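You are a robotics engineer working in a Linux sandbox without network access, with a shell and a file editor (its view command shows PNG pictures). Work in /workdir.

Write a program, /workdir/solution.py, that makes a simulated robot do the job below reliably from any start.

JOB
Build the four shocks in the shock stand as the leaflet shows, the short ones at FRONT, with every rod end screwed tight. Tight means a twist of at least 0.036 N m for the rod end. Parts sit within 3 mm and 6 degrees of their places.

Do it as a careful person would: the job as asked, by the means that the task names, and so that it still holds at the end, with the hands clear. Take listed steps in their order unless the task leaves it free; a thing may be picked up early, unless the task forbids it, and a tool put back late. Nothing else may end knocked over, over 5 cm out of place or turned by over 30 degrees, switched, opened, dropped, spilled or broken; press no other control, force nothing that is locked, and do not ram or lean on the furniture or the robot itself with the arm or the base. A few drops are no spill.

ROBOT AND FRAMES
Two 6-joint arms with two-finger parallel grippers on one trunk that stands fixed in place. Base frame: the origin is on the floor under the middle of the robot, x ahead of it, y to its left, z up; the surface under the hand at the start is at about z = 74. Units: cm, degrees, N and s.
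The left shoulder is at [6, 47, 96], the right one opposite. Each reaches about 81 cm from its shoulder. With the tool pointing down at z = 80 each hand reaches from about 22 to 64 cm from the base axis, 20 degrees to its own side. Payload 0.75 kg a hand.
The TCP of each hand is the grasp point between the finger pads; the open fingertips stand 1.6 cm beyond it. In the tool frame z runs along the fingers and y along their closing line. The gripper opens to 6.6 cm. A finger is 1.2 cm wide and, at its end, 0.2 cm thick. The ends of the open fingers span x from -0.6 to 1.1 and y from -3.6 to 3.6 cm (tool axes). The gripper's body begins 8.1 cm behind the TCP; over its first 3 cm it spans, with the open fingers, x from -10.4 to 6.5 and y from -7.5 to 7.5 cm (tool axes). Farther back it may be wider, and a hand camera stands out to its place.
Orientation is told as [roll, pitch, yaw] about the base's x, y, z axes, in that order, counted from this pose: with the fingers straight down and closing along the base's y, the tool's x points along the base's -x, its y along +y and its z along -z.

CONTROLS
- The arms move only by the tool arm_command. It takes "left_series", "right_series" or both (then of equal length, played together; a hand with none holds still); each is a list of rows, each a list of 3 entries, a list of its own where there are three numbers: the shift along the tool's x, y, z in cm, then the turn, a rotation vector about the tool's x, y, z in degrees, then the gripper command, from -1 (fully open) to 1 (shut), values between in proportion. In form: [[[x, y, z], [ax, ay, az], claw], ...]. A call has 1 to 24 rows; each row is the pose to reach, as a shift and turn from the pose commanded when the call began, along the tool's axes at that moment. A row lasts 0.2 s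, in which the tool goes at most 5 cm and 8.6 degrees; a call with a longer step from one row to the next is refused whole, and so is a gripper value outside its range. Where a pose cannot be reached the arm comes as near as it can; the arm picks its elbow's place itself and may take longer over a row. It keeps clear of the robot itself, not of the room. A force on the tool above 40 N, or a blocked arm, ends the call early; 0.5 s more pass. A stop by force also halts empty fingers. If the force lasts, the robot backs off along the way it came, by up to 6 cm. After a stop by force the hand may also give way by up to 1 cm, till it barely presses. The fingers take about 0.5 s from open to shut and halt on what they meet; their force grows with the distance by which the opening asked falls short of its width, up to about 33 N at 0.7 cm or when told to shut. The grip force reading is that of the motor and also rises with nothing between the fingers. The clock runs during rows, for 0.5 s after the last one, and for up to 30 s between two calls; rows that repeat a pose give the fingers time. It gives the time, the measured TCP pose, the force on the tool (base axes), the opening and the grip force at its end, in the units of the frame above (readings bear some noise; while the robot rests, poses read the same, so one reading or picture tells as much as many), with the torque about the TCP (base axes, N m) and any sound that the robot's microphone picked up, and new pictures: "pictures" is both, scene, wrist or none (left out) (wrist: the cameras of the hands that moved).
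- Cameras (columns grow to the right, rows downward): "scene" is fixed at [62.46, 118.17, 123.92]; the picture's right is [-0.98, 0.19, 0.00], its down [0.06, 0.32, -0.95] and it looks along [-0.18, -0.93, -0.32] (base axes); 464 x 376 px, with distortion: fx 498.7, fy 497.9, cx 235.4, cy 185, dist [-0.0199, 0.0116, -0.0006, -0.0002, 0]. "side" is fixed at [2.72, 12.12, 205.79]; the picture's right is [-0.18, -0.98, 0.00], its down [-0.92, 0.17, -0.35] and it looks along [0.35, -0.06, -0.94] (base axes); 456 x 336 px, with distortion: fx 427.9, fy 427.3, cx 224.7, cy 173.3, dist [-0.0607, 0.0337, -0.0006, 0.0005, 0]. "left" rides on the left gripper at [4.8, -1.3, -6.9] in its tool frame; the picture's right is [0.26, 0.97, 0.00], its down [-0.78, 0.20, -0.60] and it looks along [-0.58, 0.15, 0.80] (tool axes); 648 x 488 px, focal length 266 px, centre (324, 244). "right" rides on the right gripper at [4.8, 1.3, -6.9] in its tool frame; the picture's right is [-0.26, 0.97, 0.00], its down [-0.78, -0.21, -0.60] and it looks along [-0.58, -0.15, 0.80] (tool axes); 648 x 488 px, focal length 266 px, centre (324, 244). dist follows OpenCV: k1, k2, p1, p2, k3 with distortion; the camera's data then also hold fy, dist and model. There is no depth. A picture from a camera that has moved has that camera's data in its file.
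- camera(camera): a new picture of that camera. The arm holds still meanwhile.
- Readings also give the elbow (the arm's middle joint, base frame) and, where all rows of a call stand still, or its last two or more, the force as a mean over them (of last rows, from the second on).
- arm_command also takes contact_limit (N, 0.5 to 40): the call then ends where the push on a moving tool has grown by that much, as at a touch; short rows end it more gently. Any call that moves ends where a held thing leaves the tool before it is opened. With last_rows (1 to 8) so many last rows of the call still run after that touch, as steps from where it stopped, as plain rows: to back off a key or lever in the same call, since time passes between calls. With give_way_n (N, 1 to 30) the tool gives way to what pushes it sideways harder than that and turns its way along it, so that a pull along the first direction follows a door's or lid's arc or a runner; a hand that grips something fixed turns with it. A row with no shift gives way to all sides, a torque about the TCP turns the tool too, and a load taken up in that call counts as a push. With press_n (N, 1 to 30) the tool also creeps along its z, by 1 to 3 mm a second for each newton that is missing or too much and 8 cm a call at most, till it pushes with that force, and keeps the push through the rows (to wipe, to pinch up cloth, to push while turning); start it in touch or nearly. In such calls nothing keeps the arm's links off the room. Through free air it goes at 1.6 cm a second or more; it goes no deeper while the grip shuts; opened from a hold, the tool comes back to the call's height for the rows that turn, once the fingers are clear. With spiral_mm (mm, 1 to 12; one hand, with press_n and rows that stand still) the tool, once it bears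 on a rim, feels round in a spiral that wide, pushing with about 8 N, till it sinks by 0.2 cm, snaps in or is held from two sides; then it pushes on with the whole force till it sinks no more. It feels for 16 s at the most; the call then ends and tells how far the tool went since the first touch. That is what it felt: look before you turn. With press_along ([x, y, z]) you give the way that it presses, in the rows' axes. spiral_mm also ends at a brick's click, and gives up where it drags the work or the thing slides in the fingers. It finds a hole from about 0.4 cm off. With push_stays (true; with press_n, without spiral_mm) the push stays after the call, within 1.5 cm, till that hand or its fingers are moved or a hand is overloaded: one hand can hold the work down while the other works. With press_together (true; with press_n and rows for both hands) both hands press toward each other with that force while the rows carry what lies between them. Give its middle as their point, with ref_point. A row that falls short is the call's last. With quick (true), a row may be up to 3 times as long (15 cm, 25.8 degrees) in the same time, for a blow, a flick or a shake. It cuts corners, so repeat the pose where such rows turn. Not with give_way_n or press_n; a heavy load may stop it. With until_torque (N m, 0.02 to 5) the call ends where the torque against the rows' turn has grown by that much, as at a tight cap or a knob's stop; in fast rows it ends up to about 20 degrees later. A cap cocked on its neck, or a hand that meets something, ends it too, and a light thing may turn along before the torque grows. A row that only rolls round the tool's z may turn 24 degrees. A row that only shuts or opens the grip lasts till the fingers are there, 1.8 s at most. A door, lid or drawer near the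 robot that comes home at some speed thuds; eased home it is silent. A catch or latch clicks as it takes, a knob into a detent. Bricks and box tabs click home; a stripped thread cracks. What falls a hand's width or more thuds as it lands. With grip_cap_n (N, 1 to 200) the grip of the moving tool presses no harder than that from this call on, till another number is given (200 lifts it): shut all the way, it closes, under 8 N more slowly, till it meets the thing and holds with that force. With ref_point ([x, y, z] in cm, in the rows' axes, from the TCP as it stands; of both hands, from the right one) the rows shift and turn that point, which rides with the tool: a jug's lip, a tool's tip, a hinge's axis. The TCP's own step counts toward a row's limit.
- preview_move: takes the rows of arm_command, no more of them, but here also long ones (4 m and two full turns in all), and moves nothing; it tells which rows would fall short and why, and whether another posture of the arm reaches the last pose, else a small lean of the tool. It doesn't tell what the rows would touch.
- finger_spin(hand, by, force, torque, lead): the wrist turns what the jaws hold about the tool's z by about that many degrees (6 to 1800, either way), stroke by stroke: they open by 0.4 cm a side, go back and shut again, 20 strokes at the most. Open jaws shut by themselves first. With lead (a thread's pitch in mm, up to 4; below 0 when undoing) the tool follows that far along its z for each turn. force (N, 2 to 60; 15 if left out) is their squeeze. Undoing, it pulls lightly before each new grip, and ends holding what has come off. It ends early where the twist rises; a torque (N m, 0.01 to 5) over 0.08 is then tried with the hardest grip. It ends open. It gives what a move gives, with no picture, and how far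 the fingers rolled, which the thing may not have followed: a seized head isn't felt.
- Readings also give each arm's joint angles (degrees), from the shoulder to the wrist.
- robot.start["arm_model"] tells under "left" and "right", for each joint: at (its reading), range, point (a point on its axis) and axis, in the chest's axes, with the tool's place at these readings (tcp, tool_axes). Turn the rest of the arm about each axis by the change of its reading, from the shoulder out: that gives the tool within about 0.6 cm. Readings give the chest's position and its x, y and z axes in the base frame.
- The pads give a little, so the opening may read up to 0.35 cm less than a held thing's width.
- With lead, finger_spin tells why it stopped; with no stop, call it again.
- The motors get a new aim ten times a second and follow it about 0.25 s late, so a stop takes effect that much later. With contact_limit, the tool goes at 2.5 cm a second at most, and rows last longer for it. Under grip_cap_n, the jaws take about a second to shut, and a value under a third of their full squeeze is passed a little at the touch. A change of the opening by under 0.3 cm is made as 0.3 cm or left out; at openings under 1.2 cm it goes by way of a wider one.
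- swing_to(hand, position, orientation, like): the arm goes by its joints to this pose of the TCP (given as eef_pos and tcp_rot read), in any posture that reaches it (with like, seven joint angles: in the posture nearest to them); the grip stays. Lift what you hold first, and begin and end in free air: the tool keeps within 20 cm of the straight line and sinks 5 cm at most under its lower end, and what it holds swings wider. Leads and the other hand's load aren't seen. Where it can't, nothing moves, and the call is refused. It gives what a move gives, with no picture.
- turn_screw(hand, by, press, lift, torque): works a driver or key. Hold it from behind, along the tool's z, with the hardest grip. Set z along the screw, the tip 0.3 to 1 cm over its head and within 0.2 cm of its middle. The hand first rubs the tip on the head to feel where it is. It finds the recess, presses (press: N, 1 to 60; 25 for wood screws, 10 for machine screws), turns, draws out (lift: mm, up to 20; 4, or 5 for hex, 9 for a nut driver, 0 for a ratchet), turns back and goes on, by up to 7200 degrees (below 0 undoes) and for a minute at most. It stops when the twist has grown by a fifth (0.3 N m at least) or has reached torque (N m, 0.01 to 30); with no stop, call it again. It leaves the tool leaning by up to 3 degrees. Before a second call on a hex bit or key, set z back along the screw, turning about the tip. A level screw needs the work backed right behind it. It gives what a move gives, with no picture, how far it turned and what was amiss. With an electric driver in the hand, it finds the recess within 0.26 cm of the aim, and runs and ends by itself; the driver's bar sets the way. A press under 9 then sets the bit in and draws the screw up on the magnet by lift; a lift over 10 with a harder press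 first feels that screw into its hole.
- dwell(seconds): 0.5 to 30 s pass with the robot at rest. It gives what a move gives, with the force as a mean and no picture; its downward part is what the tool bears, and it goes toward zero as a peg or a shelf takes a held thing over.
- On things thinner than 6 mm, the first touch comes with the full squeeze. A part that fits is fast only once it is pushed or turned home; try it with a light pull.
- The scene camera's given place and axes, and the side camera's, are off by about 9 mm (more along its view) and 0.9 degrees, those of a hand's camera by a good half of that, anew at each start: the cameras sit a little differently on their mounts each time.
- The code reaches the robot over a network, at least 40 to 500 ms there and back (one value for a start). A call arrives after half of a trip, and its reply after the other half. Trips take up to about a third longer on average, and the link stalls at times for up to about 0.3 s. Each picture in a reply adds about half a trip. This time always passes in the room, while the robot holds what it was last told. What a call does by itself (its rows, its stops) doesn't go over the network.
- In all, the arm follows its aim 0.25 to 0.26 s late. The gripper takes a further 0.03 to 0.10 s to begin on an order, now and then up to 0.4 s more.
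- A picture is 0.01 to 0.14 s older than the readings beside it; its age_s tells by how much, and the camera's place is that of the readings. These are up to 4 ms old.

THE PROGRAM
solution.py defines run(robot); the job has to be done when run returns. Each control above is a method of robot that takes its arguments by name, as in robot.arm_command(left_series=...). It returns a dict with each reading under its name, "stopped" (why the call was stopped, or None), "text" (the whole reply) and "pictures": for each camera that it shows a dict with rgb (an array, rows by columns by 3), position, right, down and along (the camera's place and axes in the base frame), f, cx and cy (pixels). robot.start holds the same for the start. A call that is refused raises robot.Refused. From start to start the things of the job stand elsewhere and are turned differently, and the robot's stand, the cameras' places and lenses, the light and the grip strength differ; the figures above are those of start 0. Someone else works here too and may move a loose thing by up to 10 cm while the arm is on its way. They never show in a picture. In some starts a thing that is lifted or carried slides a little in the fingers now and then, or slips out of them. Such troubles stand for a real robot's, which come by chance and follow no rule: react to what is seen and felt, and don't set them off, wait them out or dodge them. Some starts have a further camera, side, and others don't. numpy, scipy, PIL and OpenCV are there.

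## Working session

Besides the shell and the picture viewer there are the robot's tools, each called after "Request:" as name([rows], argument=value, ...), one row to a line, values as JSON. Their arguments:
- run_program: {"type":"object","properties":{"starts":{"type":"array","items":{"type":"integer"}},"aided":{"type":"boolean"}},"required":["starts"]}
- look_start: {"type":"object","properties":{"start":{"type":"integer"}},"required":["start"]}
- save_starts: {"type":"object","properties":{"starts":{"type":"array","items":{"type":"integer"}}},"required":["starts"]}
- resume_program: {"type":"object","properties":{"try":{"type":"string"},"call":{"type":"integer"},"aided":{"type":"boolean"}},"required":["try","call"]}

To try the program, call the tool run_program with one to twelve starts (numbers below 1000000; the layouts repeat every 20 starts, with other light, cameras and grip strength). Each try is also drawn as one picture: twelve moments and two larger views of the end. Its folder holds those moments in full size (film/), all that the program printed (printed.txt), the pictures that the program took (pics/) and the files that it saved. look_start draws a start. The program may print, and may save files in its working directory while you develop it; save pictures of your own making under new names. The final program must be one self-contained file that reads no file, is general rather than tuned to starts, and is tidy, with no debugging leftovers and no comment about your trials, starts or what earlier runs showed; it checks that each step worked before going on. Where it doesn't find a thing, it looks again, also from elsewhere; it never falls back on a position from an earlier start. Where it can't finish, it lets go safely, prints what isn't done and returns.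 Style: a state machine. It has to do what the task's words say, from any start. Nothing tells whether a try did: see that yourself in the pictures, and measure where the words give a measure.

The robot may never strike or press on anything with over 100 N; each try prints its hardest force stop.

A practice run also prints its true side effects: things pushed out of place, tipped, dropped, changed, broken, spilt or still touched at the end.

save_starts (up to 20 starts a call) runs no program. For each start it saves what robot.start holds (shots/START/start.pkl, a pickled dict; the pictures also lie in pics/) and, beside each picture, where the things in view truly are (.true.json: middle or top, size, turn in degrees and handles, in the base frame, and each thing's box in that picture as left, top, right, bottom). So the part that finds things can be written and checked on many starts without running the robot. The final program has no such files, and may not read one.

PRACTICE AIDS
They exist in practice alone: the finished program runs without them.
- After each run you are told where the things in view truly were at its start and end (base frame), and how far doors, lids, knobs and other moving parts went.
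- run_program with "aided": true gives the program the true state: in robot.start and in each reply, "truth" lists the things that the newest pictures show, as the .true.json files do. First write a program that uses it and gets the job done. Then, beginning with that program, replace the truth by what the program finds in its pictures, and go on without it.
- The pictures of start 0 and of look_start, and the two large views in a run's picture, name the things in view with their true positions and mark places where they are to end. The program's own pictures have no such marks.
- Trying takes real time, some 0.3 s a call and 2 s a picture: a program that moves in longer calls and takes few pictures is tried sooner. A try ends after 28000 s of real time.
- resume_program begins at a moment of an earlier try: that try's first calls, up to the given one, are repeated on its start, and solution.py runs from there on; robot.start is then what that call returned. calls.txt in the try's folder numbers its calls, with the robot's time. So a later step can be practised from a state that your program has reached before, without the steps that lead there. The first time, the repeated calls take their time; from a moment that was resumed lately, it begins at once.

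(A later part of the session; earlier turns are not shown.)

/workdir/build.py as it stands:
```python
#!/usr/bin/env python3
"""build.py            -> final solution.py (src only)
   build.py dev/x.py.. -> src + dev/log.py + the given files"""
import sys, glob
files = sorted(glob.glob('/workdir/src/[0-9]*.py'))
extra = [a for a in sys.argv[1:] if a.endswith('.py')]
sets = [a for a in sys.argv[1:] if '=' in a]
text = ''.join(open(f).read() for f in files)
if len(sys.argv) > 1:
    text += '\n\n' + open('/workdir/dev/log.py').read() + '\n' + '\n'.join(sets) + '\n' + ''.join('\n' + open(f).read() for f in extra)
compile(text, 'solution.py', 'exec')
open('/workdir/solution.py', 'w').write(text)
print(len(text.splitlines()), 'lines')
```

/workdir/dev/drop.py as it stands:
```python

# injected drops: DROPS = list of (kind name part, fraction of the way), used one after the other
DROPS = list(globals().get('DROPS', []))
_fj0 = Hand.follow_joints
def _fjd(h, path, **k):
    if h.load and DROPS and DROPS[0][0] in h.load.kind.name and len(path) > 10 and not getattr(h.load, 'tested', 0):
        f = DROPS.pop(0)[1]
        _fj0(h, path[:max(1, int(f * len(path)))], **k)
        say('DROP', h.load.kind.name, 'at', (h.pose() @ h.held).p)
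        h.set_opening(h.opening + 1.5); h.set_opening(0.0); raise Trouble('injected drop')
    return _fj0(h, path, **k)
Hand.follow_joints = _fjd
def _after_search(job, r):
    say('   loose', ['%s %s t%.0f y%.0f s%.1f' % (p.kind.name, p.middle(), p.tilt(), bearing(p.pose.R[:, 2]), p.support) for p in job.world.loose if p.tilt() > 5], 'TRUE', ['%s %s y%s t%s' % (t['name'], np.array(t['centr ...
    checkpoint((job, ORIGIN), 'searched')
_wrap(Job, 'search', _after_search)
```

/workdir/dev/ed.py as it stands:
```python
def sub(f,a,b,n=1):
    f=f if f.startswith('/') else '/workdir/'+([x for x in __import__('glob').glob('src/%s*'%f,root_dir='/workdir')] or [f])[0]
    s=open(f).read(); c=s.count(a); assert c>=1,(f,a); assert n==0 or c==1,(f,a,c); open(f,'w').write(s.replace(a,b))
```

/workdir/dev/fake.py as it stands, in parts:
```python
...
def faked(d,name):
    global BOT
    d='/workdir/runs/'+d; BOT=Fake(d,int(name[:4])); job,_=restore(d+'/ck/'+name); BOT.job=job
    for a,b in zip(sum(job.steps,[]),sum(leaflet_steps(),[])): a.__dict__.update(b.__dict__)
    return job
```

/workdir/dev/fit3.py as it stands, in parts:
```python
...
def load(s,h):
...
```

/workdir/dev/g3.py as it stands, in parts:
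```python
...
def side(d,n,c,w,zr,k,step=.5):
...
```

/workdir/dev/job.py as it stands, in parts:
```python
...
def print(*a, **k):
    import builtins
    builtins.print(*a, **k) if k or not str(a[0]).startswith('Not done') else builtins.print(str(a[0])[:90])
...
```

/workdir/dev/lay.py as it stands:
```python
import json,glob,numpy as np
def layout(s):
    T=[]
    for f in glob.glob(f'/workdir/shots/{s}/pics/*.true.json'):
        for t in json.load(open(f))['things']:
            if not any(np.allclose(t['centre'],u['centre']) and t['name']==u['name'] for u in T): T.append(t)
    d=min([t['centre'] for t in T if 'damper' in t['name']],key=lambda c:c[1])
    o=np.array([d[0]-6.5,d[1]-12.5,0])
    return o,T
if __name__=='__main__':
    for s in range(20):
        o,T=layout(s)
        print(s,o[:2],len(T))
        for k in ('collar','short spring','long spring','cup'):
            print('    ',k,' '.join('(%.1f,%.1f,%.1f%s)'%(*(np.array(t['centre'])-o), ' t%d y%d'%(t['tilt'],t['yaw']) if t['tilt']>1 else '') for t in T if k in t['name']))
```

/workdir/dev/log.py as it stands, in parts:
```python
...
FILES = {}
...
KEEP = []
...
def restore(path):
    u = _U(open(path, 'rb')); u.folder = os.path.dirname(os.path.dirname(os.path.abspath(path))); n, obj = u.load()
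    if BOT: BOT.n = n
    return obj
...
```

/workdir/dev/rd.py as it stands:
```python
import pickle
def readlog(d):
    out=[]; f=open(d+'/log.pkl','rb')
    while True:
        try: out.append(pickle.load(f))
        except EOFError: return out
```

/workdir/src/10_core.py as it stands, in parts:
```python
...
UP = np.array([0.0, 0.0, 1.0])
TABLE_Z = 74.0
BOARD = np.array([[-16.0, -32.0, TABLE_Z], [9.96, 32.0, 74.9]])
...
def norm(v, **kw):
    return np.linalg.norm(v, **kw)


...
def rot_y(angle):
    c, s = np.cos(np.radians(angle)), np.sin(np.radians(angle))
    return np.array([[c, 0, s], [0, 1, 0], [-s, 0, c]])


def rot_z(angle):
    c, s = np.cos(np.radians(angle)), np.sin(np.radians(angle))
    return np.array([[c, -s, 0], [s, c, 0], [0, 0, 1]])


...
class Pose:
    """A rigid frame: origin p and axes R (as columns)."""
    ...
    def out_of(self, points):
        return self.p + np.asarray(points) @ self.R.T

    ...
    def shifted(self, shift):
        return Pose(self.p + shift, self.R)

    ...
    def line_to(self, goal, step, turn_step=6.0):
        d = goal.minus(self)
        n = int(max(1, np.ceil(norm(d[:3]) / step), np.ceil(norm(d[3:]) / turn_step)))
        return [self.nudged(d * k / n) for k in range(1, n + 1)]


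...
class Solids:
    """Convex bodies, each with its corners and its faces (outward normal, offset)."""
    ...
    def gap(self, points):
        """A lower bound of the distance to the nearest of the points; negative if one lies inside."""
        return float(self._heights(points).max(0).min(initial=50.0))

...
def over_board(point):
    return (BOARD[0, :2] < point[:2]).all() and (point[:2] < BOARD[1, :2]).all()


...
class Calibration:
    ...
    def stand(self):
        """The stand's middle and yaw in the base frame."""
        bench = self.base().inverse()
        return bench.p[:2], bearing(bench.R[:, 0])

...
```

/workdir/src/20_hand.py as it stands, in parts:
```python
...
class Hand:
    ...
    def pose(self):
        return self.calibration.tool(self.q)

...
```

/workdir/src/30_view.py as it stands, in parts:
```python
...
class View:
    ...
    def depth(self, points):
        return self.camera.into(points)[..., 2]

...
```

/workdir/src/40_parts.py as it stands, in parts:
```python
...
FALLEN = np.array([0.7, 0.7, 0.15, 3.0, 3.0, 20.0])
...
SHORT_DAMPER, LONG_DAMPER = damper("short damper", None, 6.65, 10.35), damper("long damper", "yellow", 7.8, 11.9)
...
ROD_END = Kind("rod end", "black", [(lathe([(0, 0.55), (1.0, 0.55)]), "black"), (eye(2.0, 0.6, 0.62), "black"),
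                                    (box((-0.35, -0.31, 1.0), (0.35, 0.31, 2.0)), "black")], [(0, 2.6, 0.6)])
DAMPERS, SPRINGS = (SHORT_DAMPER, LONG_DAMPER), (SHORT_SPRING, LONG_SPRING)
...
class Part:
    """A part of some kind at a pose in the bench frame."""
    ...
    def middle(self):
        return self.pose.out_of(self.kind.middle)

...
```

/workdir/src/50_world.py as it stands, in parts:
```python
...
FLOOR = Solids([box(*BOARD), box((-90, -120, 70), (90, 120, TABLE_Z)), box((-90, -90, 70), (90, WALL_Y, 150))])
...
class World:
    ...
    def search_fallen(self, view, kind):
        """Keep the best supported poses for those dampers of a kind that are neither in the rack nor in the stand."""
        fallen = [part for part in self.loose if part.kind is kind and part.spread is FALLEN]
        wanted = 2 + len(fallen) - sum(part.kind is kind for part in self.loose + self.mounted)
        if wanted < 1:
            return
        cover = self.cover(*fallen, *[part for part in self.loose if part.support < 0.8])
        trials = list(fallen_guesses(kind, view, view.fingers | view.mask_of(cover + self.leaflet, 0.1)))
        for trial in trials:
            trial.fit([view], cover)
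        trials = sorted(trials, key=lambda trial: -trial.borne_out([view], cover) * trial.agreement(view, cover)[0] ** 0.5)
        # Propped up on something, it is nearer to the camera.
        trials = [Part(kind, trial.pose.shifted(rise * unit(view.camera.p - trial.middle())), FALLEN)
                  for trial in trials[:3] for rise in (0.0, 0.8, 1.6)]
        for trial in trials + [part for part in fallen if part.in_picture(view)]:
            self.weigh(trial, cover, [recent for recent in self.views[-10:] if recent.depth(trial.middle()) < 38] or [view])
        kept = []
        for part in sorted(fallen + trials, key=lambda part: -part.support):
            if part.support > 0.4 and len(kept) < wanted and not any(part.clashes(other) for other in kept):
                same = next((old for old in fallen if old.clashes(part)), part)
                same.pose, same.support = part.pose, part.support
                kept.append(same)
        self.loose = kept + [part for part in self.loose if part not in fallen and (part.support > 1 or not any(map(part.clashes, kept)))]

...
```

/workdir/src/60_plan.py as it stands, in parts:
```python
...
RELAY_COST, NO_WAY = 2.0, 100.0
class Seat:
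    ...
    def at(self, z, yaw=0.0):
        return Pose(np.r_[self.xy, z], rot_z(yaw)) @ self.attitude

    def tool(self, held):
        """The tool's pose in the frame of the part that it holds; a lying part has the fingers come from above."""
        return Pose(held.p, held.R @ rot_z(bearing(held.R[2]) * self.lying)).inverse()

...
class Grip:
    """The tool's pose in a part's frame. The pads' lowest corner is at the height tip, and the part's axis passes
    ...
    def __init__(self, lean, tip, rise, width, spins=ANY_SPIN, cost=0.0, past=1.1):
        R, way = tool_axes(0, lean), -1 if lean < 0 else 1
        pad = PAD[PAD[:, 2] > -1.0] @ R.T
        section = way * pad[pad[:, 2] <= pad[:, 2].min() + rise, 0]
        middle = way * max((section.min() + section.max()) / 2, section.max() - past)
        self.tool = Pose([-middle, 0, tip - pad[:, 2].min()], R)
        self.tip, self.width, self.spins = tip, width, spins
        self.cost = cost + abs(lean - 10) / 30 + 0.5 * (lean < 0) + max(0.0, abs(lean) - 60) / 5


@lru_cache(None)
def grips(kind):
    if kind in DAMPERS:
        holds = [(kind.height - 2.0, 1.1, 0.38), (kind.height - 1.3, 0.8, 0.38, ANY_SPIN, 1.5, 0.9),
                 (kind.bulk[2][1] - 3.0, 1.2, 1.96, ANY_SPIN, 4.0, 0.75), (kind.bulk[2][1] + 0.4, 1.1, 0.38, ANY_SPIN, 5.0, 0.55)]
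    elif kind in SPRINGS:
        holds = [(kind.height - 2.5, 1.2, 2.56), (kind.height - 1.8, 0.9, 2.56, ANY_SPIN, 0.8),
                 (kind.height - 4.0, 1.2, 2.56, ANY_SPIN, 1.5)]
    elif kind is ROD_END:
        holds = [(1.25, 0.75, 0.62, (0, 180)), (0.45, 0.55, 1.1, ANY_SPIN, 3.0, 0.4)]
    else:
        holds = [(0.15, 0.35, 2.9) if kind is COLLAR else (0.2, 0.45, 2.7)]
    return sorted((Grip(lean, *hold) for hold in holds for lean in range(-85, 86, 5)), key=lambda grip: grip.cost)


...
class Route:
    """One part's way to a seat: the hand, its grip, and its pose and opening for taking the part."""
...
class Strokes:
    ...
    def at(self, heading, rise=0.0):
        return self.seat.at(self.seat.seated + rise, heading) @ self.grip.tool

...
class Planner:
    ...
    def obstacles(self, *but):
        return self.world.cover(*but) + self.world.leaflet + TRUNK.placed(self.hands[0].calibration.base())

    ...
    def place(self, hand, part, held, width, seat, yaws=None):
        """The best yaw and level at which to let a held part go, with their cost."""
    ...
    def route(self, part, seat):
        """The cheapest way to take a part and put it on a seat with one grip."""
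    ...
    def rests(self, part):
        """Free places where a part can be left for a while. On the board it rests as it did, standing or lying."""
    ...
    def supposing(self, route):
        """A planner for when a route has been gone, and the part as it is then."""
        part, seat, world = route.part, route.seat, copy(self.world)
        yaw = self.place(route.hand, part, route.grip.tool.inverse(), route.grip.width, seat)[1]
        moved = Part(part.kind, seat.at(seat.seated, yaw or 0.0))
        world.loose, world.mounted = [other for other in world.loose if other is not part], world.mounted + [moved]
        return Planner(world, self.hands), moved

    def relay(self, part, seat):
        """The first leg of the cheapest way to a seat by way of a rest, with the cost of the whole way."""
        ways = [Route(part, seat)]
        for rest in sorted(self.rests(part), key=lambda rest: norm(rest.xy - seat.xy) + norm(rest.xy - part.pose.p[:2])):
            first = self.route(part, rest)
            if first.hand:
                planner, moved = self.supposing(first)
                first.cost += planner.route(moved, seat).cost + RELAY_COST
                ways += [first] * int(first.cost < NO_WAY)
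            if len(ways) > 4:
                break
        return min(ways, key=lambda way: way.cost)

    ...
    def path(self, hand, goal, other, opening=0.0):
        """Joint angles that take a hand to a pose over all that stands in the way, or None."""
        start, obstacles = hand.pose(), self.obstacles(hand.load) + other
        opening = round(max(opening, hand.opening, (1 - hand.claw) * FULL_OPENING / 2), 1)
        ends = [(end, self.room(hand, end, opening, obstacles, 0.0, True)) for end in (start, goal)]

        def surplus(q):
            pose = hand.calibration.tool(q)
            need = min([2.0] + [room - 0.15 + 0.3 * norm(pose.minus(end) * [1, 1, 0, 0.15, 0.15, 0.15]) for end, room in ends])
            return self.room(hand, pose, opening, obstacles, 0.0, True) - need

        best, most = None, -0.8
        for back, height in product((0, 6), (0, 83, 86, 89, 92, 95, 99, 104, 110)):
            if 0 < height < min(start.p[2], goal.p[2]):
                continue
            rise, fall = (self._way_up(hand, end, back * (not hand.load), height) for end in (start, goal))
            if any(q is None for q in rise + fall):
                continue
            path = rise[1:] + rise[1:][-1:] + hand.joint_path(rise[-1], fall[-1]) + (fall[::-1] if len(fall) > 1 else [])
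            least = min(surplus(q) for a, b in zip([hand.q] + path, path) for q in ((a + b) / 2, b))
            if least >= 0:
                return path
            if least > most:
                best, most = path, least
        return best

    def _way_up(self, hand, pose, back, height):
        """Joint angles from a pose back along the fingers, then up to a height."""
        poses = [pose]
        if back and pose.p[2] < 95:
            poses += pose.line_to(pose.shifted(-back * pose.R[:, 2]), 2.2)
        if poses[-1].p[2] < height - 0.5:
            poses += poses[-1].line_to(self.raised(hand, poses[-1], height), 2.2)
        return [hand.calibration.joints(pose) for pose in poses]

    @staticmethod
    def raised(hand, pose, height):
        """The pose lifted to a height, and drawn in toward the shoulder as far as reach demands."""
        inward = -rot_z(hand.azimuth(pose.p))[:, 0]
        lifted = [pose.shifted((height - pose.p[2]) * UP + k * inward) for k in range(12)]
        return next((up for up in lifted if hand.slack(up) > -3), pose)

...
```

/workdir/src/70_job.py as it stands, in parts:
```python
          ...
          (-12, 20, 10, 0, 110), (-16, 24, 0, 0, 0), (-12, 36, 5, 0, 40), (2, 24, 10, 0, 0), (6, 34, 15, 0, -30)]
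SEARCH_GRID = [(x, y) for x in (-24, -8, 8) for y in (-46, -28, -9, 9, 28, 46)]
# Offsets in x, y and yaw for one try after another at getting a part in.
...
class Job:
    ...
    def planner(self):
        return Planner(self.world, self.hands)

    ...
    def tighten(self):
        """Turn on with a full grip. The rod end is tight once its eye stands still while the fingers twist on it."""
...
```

View /workdir/v/m.png

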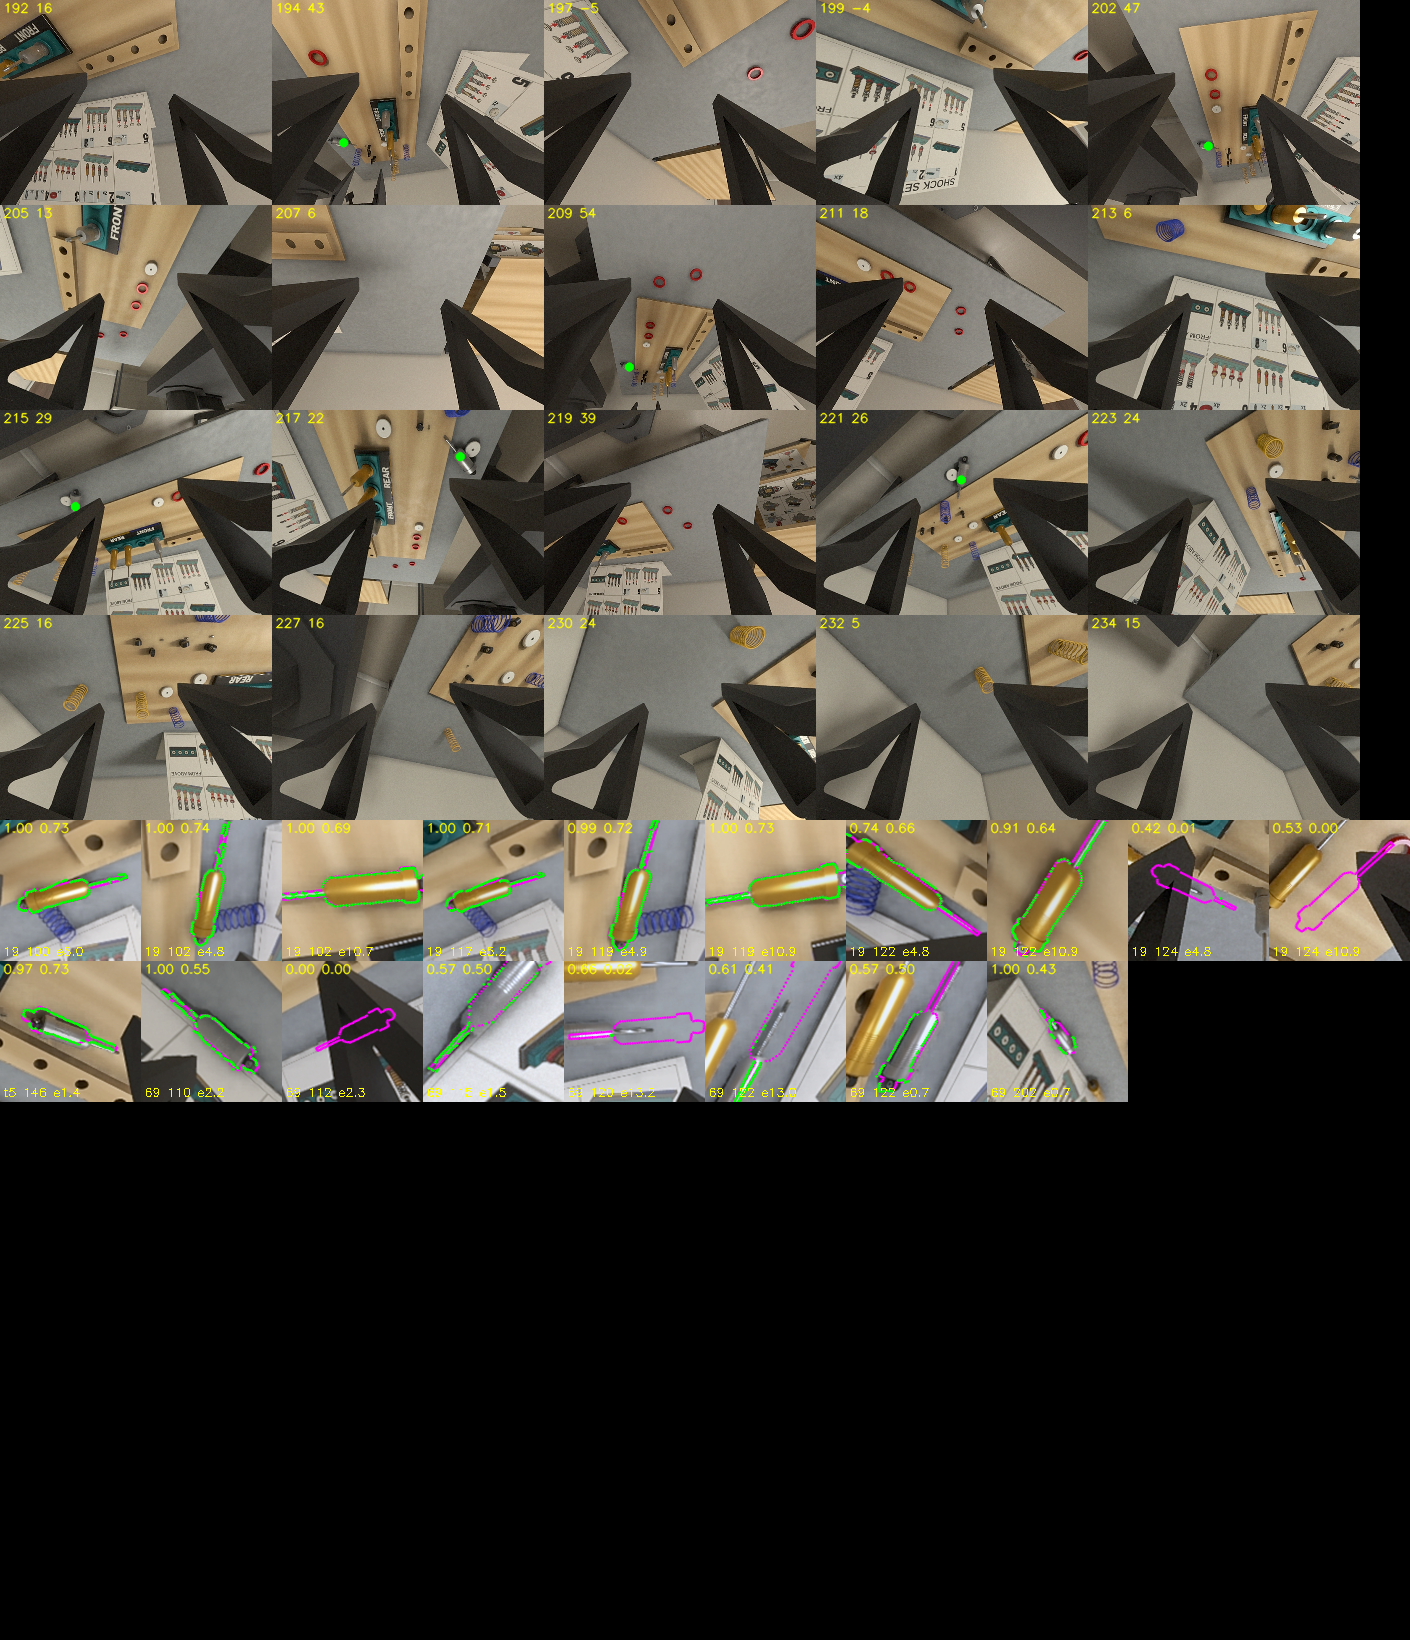

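```bash
cd /workdir && python3 - <<'E'
exec(open('dev/ed.py').read())
sub('70','SEARCH_GRID = [(x, y) for x in (-24, -8, 8) for y in (-46, -28, -9, 9, 28, 46)]','SEARCH_GRID = [(x, y) for x in (-17, -4, 9) for y in (-42, -25, -8, 8, 25, 42)]')
sub('50','[recent for recent in self.views[-10:] if recent.depth(trial.middle()) < 38] or [view]','[view] + [old for old in self.views[-14:-1] if old.depth(trial.middle()) < 38]')
E
cat > dev/t_fr.py <<'E'
exec(open('/workdir/dev/off.py').read())
d=sys.argv[1]; f=sorted(glob.glob(f'/workdir/runs/{d}/ck/*choose_*'))[0]
job,O=restore(f); w=job.world; rng=np.random.default_rng(int(d[-2:]))
print(d,'stand',job.hands[0].calibration.stand(),'leaflet',w.leaflet.corners[0][:2,:2].ravel())
first=[p for p in w.loose if p.kind is SHORT_DAMPER][0]; w.loose.remove(first); seats=job.steps[0][:2]; base=list(w.loose); t0=time.time()
for x in (17,13,9,2,-4,-10,-15,-20):
    row=''
    for y in (30,22,14,6,-2,-10,-18):
        for k in range(30):
            R=rot_z(rng.uniform(0,360))@rot_y(91); c=np.array([x,y,0])+rng.uniform(-1.5,1.5,3)*[1,2,0]
            foot=c-5*R[:,2]; g=max(BOARD[1,2] if over_board(foot+z*R[:,2]) else TABLE_Z for z in (1.5,6)); foot[2]=g+1.19
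            p=Part(SHORT_DAMPER,Pose(foot,R),FALLEN); p.support=2; w.loose=base
            P=p.pose.out_of(np.outer(np.arange(.5,10.4,.5),UP)); pl=job.planner()
            if pl.obstacles().gap(P[:13])>1.1 and pl.obstacles().gap(P)>.25 and FLOOR.gap(P)>.15: break
        else: row+='   . '; continue
        w.loose=base+[p]; pl=job.planner()
        r=min((pl.route(p,s) for s in seats),key=lambda r:r.cost); t=' '
        if not r.hand: r=pl.relay(p,seats[0]); t='r'
        row+=' %s%2.0f%s'%(r.hand.side[0],r.cost,t) if r.hand else '  -- '
    print('%4d'%x,row,flush=True)
print(time.time()-t0)
E
time (OMP_NUM_THREADS=1 timeout 550 python3 dev/t_fr.py 020_start69 > v/o0.txt 2>&1 & OMP_NUM_THREADS=1 timeout 550 python3 dev/t_fr.py 020_start72 > v/o1.txt 2>&1; wait); cat v/o0.txt v/o1.txt
```

```text
020_start69 stand (array([47.43, -5.95]), np.float64(1.347385542054628)) leaflet [ 19.73 -10.99  18.09  35.98]
  17  l19r  --   --  l13r r15r  --   -- 
  13   --   --   --   --   --   --   -- 
   9  l 5   --   --  r13r l24r r13r  -- 
   2  l 9r  --  l17r   .    .   --  r14r
  -4  l 4  l 8r r12r   .    .  r16r r14r
 -10  l17r l11r l13r l11r l10r r14r r14r
 -15  l 6  l13r r 9r l16r l23r  --  r10r
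 -20  l25r l 6r l24r  --  r 9r r10r r18r
53.374491453170776
020_start72 stand (array([ 51.41, -10.9 ]), np.float64(1.629479867977354)) leaflet [ 15.68 -21.92  19.78  24.9 ]
  17   --   --   --  r31r   .  r23r   . 
  13   --   --   --  r18r r23r  --  r21r
   9   --   --  r17r  --  r29r r20r r17r
   2   --  l 7   --    .    .   --  r17r
  -4  l12  l 9  l 6   --    .    .  r21r
 -10  l16r l12  l16r l15  r14r r12r r22r
 -15  l 5  l 6  r14r r12r l14r r16r r18r
 -20  l24r l25r r11r r23r l30r r23r r22r
33.40632247924805
real	0m54.027s
user	1m25.682s
sys	0m0.159s
```

```bash
cd /workdir && for d in runs/0{1,2}*; do n=$(grep -c "== pick" $d/log.txt 2>/dev/null); s=$(grep -E "slipped|DROP|left the tool" $d/log.txt 2>/dev/null | cut -c1-70 | tr '\n' '|' | cut -c1-330); echo "$d picks $n $s"; done | grep -v "picks 0" | grep -v "picks  "
```

```text
runs/012_start0 picks 6 [236 510] stopped: stopped in row 6 (left hand): the held thing left t|[236 510] SETBACK the left arm stopped: stopped in row 6 (left hand): |[244 531] SETBACK a long damper slipped from the fingers|
runs/012_start10 picks 4 
runs/012_start2 picks 5 
runs/012_start5 picks 2 
runs/013_start0 picks 18 [522 1051] SETBACK a rod end slipped from the fingers|
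runs/013_start10 picks 8 
runs/013_start2 picks 23 
runs/013_start5 picks 21 
runs/014_start0 picks 2 
runs/015_start0 picks 3 
runs/016_start0 picks 1 
runs/017_start0 picks 5 [54 125] DROP short damper at [ 6.55 18.18 90.2 ]|[56 128] SETBACK a short damper slipped from the fingers|[67 151] DROP short damper at [ 4.87 15.73 94.19]|[69 154] SETBACK a short damper slipped from the fingers|[108 236] DROP long damper at [ 1.04 -2.6  92.45]|[110 239] SETBACK a long damper slipped from the fingers|
runs/017_start19 picks 5 [61 136] DROP long damper at [ 6.   10.08 83.85]|[63 139] SETBACK a long damper slipped from the fingers|[79 174] SETBACK a short damper slipped from the fingers|[95 204] DROP short damper at [ 3.68 19.65 79.98]|[97 207] SETBACK a short damper slipped from the fingers|[112 240] stopped: stopped in row 6 (left hand): the held thi
runs/017_start3 picks 4 [54 114] DROP long damper at [ 6.31 10.   80.56]|[56 116] SETBACK a long damper slipped from the fingers|[69 144] DROP short damper at [ 4.55 10.77 82.55]|[71 146] SETBACK a short damper slipped from the fingers|[83 176] DROP short damper at [ 0.53  8.72 93.83]|[85 178] SETBACK a short damper slipped from the fingers|
runs/017_start5 picks 5 [54 115] DROP short damper at [ 6.44 29.17 93.52]|[56 117] SETBACK a short damper slipped from the fingers|[67 140] DROP short damper at [ 2.72 13.15 93.55]|[69 143] SETBACK a short damper slipped from the fingers|[81 170] DROP long damper at [ 0.73 -0.69 92.33]|[83 172] SETBACK a long damper slipped from the fingers|
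runs/018_start42 picks 21 
runs/018_start43 picks 17 
runs/018_start55 picks 22 
runs/018_start59 picks 23 [56 125] stopped: stopped in row 6 (right hand): the held thing left t|[56 125] SETBACK the right arm stopped: stopped in row 6 (right hand):|[56 125] SETBACK a long damper slipped from the fingers|
runs/019_start61 picks 20 [401 795] DROP rod end at [ -7.79 -19.76  90.41]|[403 797] SETBACK a rod end slipped from the fingers|
runs/019_start64 picks 23 [425 930] DROP rod end at [-6.66 -9.62 92.87]|[427 933] SETBACK a rod end slipped from the fingers|
runs/019_start66 picks 22 [460 858] DROP rod end at [ -1.6  -13.13  90.82]|[462 860] SETBACK a rod end slipped from the fingers|[568 1123] stopped: stopped in row 8 (right hand): the held thing left|[568 1123] SETBACK the right arm stopped: stopped in row 8 (right hand|[640 1278] stopped: stopped in row 8 (right hand): the held thing left|[640 1278] SETB
runs/019_start67 picks 22 [430 749] DROP rod end at [-5.02 -2.25 89.63]|[432 751] SETBACK a rod end slipped from the fingers|[603 1152] stopped: stopped in row 8 (right hand): the held thing left|[603 1152] SETBACK the right arm stopped: stopped in row 8 (right hand|
runs/020_start68 picks 4 [56 120] DROP short damper at [ 5.28 12.49 89.78]|[58 123] SETBACK a short damper slipped from the fingers|[71 156] DROP short damper at [-1.25  8.35 91.73]|[73 158] SETBACK a short damper slipped from the fingers|
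runs/020_start69 picks 5 [56 114] DROP short damper at [ 6.46 22.65 94.2 ]|[58 116] SETBACK a short damper slipped from the fingers|[72 141] DROP short damper at [-0.66  7.81 89.49]|[74 143] SETBACK a short damper slipped from the fingers|
runs/020_start71 picks 10 [57 126] DROP short damper at [ 5.41 16.88 93.83]|[59 128] SETBACK a short damper slipped from the fingers|[72 157] DROP short damper at [-1.21  8.51 91.47]|[74 160] SETBACK a short damper slipped from the fingers|
runs/020_start72 picks 6 [59 135] DROP short damper at [ 6.35 17.88 93.64]|[61 138] SETBACK a short damper slipped from the fingers|[75 172] DROP short damper at [-1.    3.16 93.78]|[77 175] SETBACK a short damper slipped from the fingers|
```

```bash
cd /workdir && python3 - <<'E'
exec(open('dev/ed.py').read())
sub('60','''        self.cost = cost + abs(lean - 10) / 30 + 0.5 * (lean < 0) + max(0.0, abs(lean) - 60) / 5
''','''        self.cost = cost + abs(lean - 10) / 30 + 0.5 * (lean < 0) + max(0.0, abs(lean) - 60) / 5

    def from_below(self):
        """The same hold with the fingers coming from the part's foot; it only serves to lay the part down elsewhere."""
        grip = copy(self)
        grip.tool, grip.cost = Pose((2 * self.tip + 0.4 * self.width) * UP, rot_y(180)) @ self.tool, self.cost + 2
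        return grip
''')
sub('60','''    return sorted((Grip(lean, *hold) for hold in holds for lean in range(-85, 86, 5)), key=lambda grip: grip.cost)''',
'''    found = [Grip(lean, *hold) for hold in holds for lean in range(-85, 86, 5)]
    if kind in DAMPERS or kind is ROD_END:
        found += [grip.from_below() for grip in found if grip.width > 1]
    return sorted(found, key=lambda grip: grip.cost)''')
sub('60','''    def relay(self, part, seat):
        """The first leg of the cheapest way to a seat by way of a rest, with the cost of the whole way."""
        ways = [Route(part, seat)]
        for rest in sorted(self.rests(part), key=lambda rest: norm(rest.xy - seat.xy) + norm(rest.xy - part.pose.p[:2])):
            first = self.route(part, rest)
            if first.hand:
                planner, moved = self.supposing(first)
                first.cost += planner.route(moved, seat).cost + RELAY_COST
''','''    def relay(self, part, seat, laid=False):
        """The first leg of the cheapest way to a seat by way of a rest, with the cost of the whole way. A part that is
        laid down may have to be stood up on a second rest."""
        ways = [Route(part, seat)]
        for rest in sorted(self.rests(part), key=lambda rest: norm(rest.xy - seat.xy) + norm(rest.xy - part.pose.p[:2])):
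            first = None if laid and rest.lying else self.route(part, rest)
            if first and first.hand:
                planner, moved = self.supposing(first)
                onward = planner.route(moved, seat)
                first.cost += RELAY_COST + (planner.relay(moved, seat, True) if rest.lying and not onward.hand else onward).cost
''')
E
time (OMP_NUM_THREADS=1 timeout 550 python3 dev/t_fr.py 020_start69 > v/o0.txt 2>&1 & OMP_NUM_THREADS=1 timeout 550 python3 dev/t_fr.py 020_start72 > v/o1.txt 2>&1; wait); cat v/o0.txt v/o1.txt
```

```text
020_start69 stand (array([47.43, -5.95]), np.float64(1.347385542054628)) leaflet [ 19.73 -10.99  18.09  35.98]
  17  l19r l26r l32r l13r r15r r24r r23r
  13  l26r  --  l32r  --  r21r r25r r29r
   9  l 5   --   --  r13r l24r r13r r21r
   2  l 9r  --  l17r   .    .  r23r r14r
  -4  l 4  l 8r r12r   .    .  r16r r14r
 -10  l17r l11r l13r l11r l10r r14r r14r
 -15  l 6  l13r r 9r l16r l23r r24r r10r
 -20  l21r l 6r l22r l21r r 9r r10r r18r
75.54506063461304
020_start72 stand (array([ 51.41, -10.9 ]), np.float64(1.629479867977354)) leaflet [ 15.68 -21.92  19.78  24.9 ]
  17   --   --   --  r31r   .  r23r   . 
  13   --   --   --  r18r r23r  --  r21r
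   9   --   --  r17r  --  r29r r20r r17r
   2   --  l 7   --    .    .   --  r17r
  -4  l12  l 9  l 6   --    .    .  r21r
 -10  l16r l12  l16r l15  r14r r12r r22r
 -15  l 5  l 6  r14r r12r l14r r16r r18r
 -20  l24r l25r r11r r23r l30r r23r r22r
38.22932314872742
real	1m16.195s
user	1m52.764s
sys	0m0.124s
```

```bash
cd /workdir && python3 - <<'E'
exec(open('dev/ed.py').read())
sub('/workdir/dev/t_fr.py',"w.loose.remove(first); seats=job.steps[0][:2];","w.loose=[p for p in w.loose if p.kind not in DAMPERS]; k=int(sys.argv[2]); seats=[job.steps[0][k]]; w.mounted=[Part(s.kind,s.at(s.seated,90)) for s in job.steps[0] if s is not seats[0]];")
E
time (OMP_NUM_THREADS=1 timeout 550 python3 dev/t_fr.py 020_start69 1 > v/o0.txt 2>&1 & OMP_NUM_THREADS=1 timeout 550 python3 dev/t_fr.py 020_start72 0 > v/o1.txt 2>&1; wait); cat v/o0.txt v/o1.txt
```

```text
020_start69 stand (array([47.43, -5.95]), np.float64(1.347385542054628)) leaflet [ 19.73 -10.99  18.09  35.98]
  17  l18r l28r l26r l12r r15r r23r r23r
  13  l23r l17r l28r l22r r19r r24r r29r
   9  l 7   --   --  r22r l11r r13r r21r
   2  l 9r l21r l 9    .    .  r23r r14r
  -4  l 7  l 8r r11r   .    .  r15r r12r
 -10  l 7r l11r l13r l10r l 9r r13r r13r
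 -15  l 8  l12r r 8r l14r l18r r22r r 9r
 -20  l23r l 5r r21r l20r r 8r r 9r r15r
111.45175862312317
020_start72 stand (array([ 51.41, -10.9 ]), np.float64(1.629479867977354)) leaflet [ 15.68 -21.92  19.78  24.9 ]
  17   --   --   --   --    .  r22r   . 
  13  l27r  --  l18r r15r r22r  --  r21r
   9   --   --   --   --  r28r  --  r16r
   2  l21r l11  l19r   .    .   --  r16r
  -4  l 3  l10  l 6   --    .    .  r19r
 -10  l11r l14  l15r l18r r19r r16r r21r
 -15  l 8r l10  l13r r10r l10r r14r r17r
 -20  l19r l17r r10r l21r l25r r22r r21r
52.42308568954468
real	1m51.971s
user	2m41.784s
sys	0m0.100s
```

```bash
cd /workdir && python3 - <<'E'
exec(open('dev/ed.py').read())
sub('60','''        """Joint angles that take a hand to a pose over all that stands in the way, or None."""''','''        """Joint angles that take a hand to a pose past all that stands in the way, or None. A load is kept low."""''')
sub('60','''        best, most = None, -0.8
        for back, height in product((0, 6), (0, 83, 86, 89, 92, 95, 99, 104, 110)):
            if 0 < height < min(start.p[2], goal.p[2]):
                continue
            rise, fall = (self._way_up(hand, end, back * (not hand.load), height) for end in (start, goal))
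''','''        best, most = None, -0.8
        heights = [0] + [z for z in (83, 86, 89, 92, 95, 99, 104, 110) if z > min(start.p[2], goal.p[2])]
        for back, height, inward in product([0], heights, (0, 7)) if hand.load else product((0, 6), heights, [0]):
            rise, fall = (self._way_up(hand, end, back, height, inward) for end in (start, goal))
''')
sub('60','''    def _way_up(self, hand, pose, back, height):
        """Joint angles from a pose back along the fingers, then up to a height."""''','''    def _way_up(self, hand, pose, back, height, inward):
        """Joint angles from a pose back along the fingers, up to a height, and in toward the near side of the board."""''')
sub('60','''            poses += poses[-1].line_to(self.raised(hand, poses[-1], height), 2.2)
''','''            poses += poses[-1].line_to(self.raised(hand, poses[-1], height), 2.2)
        if inward and pose.p[0] > -inward:
            poses += poses[-1].line_to(poses[-1].shifted([-inward, 0, 0]), 2.2)
''')
E
cat > dev/t_path.py <<'E'
exec(open('/workdir/dev/off.py').read())
for d in sys.argv[1:]:
  last=None
  for f in sorted(glob.glob(f'/workdir/runs/{d}/ck/*carry_*')):
    KEEP.clear(); FILES.clear()
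    job,O=restore(f); r=job.route; h=r.hand
    if job.tries or not h.load or (h.load.kind not in DAMPERS and np.random.rand()<.75): continue
    pl=job.planner(); c,yaw,lv=pl.place(h,h.load,h.held,r.grip.width,r.seat,None)
    if yaw is None: continue
    t0=time.time(); path=pl.path(h,r.seat.at(r.seat.clear,yaw)@r.seat.tool(h.held),Solids())
    F=np.array([(h.calibration.tool(q)@h.held).p for q in path])
    print(d[-2:],h.side[0],h.load.kind.name,F[0],'->',F[-1],'top %.1f'%F[:,2].max(),'xmin %.1f'%F[:,0].min(),len(path),'%.1fs'%(time.time()-t0))
E
python3 dev/t_path.py 018_start42 018_start43 019_start64 019_start66
```

```text
42 r short damper [ 6.53 17.92 79.97] -> [-0.    2.4  79.34] top 82.4 xmin -7.0 25 0.1s
42 r long damper [ 6.4  12.29 79.16] -> [-0.   -7.2  79.34] top 80.9 xmin -0.0 17 0.0s
42 r long damper [ 5.78 22.82 80.08] -> [-0.   -2.4  79.34] top 80.4 xmin -7.0 24 0.0s
42 l short damper [ 6.36 29.05 80.08] -> [ 6.5  18.   78.05] top 81.9 xmin 6.1 17 0.1s
42 r short damper [ 6.46 17.85 80.16] -> [-0.    7.2  79.34] top 82.4 xmin -0.0 17 0.0s
42 r cup [ -7.   -18.    79.86] -> [-0.    7.2  87.55] top 90.9 xmin -7.0 21 0.1s
42 r cup [-12.22   9.95  79.71] -> [-0.    2.4  87.55] top 90.1 xmin -12.2 16 0.1s
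42 r cup [-10.33  -6.26  79.86] -> [-0.  -2.4 89.1] top 90.5 xmin -10.3 16 0.1s
42 r rod end [-11.69 -14.09  79.6 ] -> [-0.    7.2  87.55] top 89.4 xmin -11.7 28 0.1s
42 r rod end [-11.38 -25.48  79.86] -> [-0.  -2.4 89.1] top 93.1 xmin -11.4 22 0.1s
43 r long damper [ 6.4 12.2 80.3] -> [ 0.   -7.2  79.34] top 81.1 xmin 0.0 16 0.0s
43 r short damper [ 6.64 17.96 79.86] -> [ 0.    2.4  79.34] top 82.2 xmin 0.0 18 0.0s
43 l short damper [ 6.62 29.09 80.  ] -> [-0.    7.2  79.34] top 81.9 xmin -7.0 28 0.1s
43 r long damper [ 6.3  23.22 80.8 ] -> [ 0.   -2.4  79.34] top 86.8 xmin -7.0 30 0.1s
43 r long damper [-0.26 -2.63 81.31] -> [ 6.5  12.5  78.05] top 92.2 xmin -0.3 25 0.1s
43 r long damper [ 6.45 12.48 80.13] -> [ 0.   -2.4  79.34] top 93.5 xmin -0.0 28 0.1s
43 r short spring [ -1.42 -16.57  79.84] -> [-0.    2.4  87.55] top 90.1 xmin -1.4 17 0.1s
43 r cup [-12.28   7.05  79.89] -> [-0.    2.4  87.55] top 90.1 xmin -12.3 16 0.1s
43 r cup [ -5.64 -21.58  79.87] -> [ 0.  -7.2 89.1] top 90.5 xmin -5.6 16 0.1s
43 r cup [ 0.11 -7.2  89.09] -> [ 0.  -7.2 89.1] top 89.1 xmin 0.0 2 0.0s
64 l short damper [ 6.62 18.08 79.99] -> [ 0.    7.2  79.34] top 81.9 xmin -7.0 20 0.0s
64 l short damper [ 6.5  29.   80.41] -> [ 0.    2.4  79.34] top 85.3 xmin -7.0 26 0.1s
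64 l long damper [ 6.31 12.55 80.13] -> [ 0.   -2.4  79.34] top 92.4 xmin 0.0 22 0.1s
64 l long damper [ 6.47 23.53 80.26] -> [ 6.5  12.5  78.05] top 80.4 xmin 6.5 12 0.0s
64 r long damper [ 5.83 12.05 79.74] -> [-0.   -7.2  79.34] top 93.5 xmin -0.0 28 0.1s
64 l collar [-3.98 27.97 79.86] -> [-0.    7.2  87.55] top 90.7 xmin -4.0 22 0.1s
64 r collar [-12.86  19.91  79.78] -> [-0.    2.4  87.55] top 90.1 xmin -12.9 19 0.1s
64 r cup [-15.97  -6.78  79.76] -> [-0.  -7.2 89.1] top 90.4 xmin -16.0 16 0.1s
66 r long damper [ 6.42 12.5  79.23] -> [-0.   -7.2  79.34] top 81.2 xmin -0.0 18 0.0s
66 r short damper [ 6.34 17.88 79.99] -> [-0.    2.4  79.34] top 82.5 xmin -0.0 19 0.0s
66 l short damper [ 6.53 28.97 80.1 ] -> [ 0.    7.2  79.34] top 82.0 xmin -7.0 37 0.1s
66 l short damper [-0.07  7.3  80.72] -> [ 6.5  12.5  78.05] top 82.1 xmin -0.1 18 0.1s
66 r short damper [ 6.42 12.49 79.96] -> [ 0.    7.2  79.34] top 81.7 xmin -0.0 14 0.0s
66 l long damper [ 6.32 23.71 80.24] -> [ 6.5  12.5  78.05] top 80.2 xmin 6.1 15 0.0s
66 r long damper [ 6.22 12.22 80.29] -> [ 0.   -2.4  79.34] top 93.0 xmin -0.0 25 0.1s
66 r cup [-14.49  -6.91  79.8 ] -> [-0.  -7.2 89.1] top 90.5 xmin -14.5 17 0.1s
66 r rod end [-11.45 -13.91  79.75] -> [-0.  -7.2 89.1] top 92.4 xmin -11.5 23 0.1s
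```

```bash
cd /workdir && python3 - <<'E'
exec(open('dev/ed.py').read())
sub('60','poses[-1].shifted([-inward, 0, 0]), 2.2)','poses[-1].shifted([-inward - poses[-1].p[0], 0, 0]), 2.2)')
E
python3 dev/t_path.py 018_start42 018_start43 019_start64 019_start66 018_start55 019_start61 | grep damper | awk '{print $1,$2,$3,$(NF-4),$(NF-2),$(NF-1)}' | tr '\n' ';'
```

```text
42 r short 82.0 -7.1 25;42 r long 80.9 -0.0 17;42 r long 80.1 -7.1 24;42 l short 81.9 6.1 17;42 r short 82.4 -0.0 17;43 r long 81.1 0.0 16;43 r short 82.2 0.0 18;43 l short 82.2 -6.9 31;43 r long 82.4 -6.8 27;43 r long 82.7 -7.2 24;43 r long 80.5 -7.1 22;64 l short 82.0 -7.1 24;64 l short 82.7 -7.1 29;64 l long 80.4 -7.1 26;64 l long 80.4 6.5 12;64 r long 81.0 -7.0 27;66 r long 81.2 -0.0 18;66 r short 82.5 -0.0 19;66 l short 82.0 -9.9 41;66 l short 82.1 -0.1 18;66 r short 81.7 -0.0 14;66 l long 80.2 6.1 15;66 r long 80.6 -7.0 22;55 l short 82.0 -7.2 23;55 l short 82.4 -7.2 27;55 l long 80.5 -6.9 23;55 l long 82.9 -8.0 38;61 l short 82.1 -7.2 23;61 l short 82.9 -7.1 28;61 l long 80.5 -7.0 23;61 l long 80.5 -6.9 33;
```

```bash
cd /workdir && python3 - <<'E'
exec(open('dev/ed.py').read())
sub('/workdir/dev/drop.py',"        f = DROPS.pop(0)[1]\n","        f = DROPS.pop(0)[1]\n        if f is None: return _fj0(h, path, **k)\n")
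E
python3 build.py dev/job.py dev/drop.py "DROPS=[('rod end',None),('rod end',None),('rod end',0.5)]" SETBACKS=10 && cat dev/fake.py | head -40
```

```text
2351 lines
# a stand-in robot for typos: goes where told, shows the newest logged picture of that hand
class Fake:
    class Refused(Exception): pass
    def __init__(s,d,n):
        s.d=d; s.L=readlog(d); s.n=n; s.t=0; s.truth=None; s.txt=sys.stdout; s.n0=n; s.width=1.03
    def reply(s,h,q,claw):
        r=dict(h.reply); P=h.linkage.forward(q); R=P.R@TOOL_DOWN
        r[h.side+'_joint angles']=list(np.insert(q,2,0)); r[h.side+'_eef_pos']=list(P.p); r[h.side+'_tcp_rot']=[bearing([R[2,2],R[2,1]]),-np.degrees(np.arcsin(R[2,0])),bearing(R[:2,0])]
        r[h.side+'_opening']=max((1-claw)*3.3,s.width); r['stopped']=None; r['text']=''; return r
    def arm_command(s,**k):
        side=[x for x in k if 'series' in x][0][:-7]; h=[h for h in s.job.hands if h.side==side][0]; row=k[side+'_series'][-1]
        q=h.linkage.inverse(h.aim@Pose(row[0],turn(row[1]))); s.n+=1; return s.reply(h,q+h.sag_and_drag(q)[0],row[2])
    def swing_to(s,hand,**k):
        h=[h for h in s.job.hands if h.side==hand][0]; return s.reply(h,h.q,h.claw)
    def camera(s,camera):
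        h=[h for h in s.job.hands if h.side==camera][0]; s.n+=1
        n=min((n for n,name,kw,r in s.L if name=='camera' and kw['camera']==camera),key=lambda n:abs(n-s.n0))
        p=dict(s.L[n][3]['pictures'][camera]); p['rgb']=img(s.d,n,camera); c=h.linkage.forward(h.q)@h.calibration.mount
        p['position'],p['right'],p['down'],p['along']=c.p,*c.R.T; return {'pictures':{camera:p}}
def faked(d,name):
    global BOT
    d='/workdir/runs/'+d; BOT=Fake(d,int(name[:4])); job,_=restore(d+'/ck/'+name); BOT.job=job
    for a,b in zip(sum(job.steps,[]),sum(leaflet_steps(),[])): a.__dict__.update(b.__dict__)
    return job
```

```bash
cd /workdir && ls runs/019_start64/ck | grep -E "tighten|run_down" | head -3; cat > /tmp/t.py <<'E'
exec(open('/workdir/dev/off.py').read()); exec(open('/workdir/dev/fake.py').read())
n=sorted(os.path.basename(f) for f in glob.glob('/workdir/runs/019_start64/ck/*tighten_*'))[0]
job=faked('019_start64',n); s=job.tighten(); print(s.__name__); s=s(); print(s.__name__)
n=sorted(os.path.basename(f) for f in glob.glob('/workdir/runs/020_start69/ck/*choose_*'))[1]
job=faked('020_start69',n); s=job.choose
for k in range(5): s=s(); print(s.__name__)
E
python3 /tmp/t.py 2>&1 | tail -12
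```

```text
0454_run_down_.pkl
0471_tighten_.pkl
0573_run_down_.pkl
centre
Setback: the rod end of shock 2 is stuck too high
choose
approach
Setback: a short damper is not where it was
choose
search
choose
search
```

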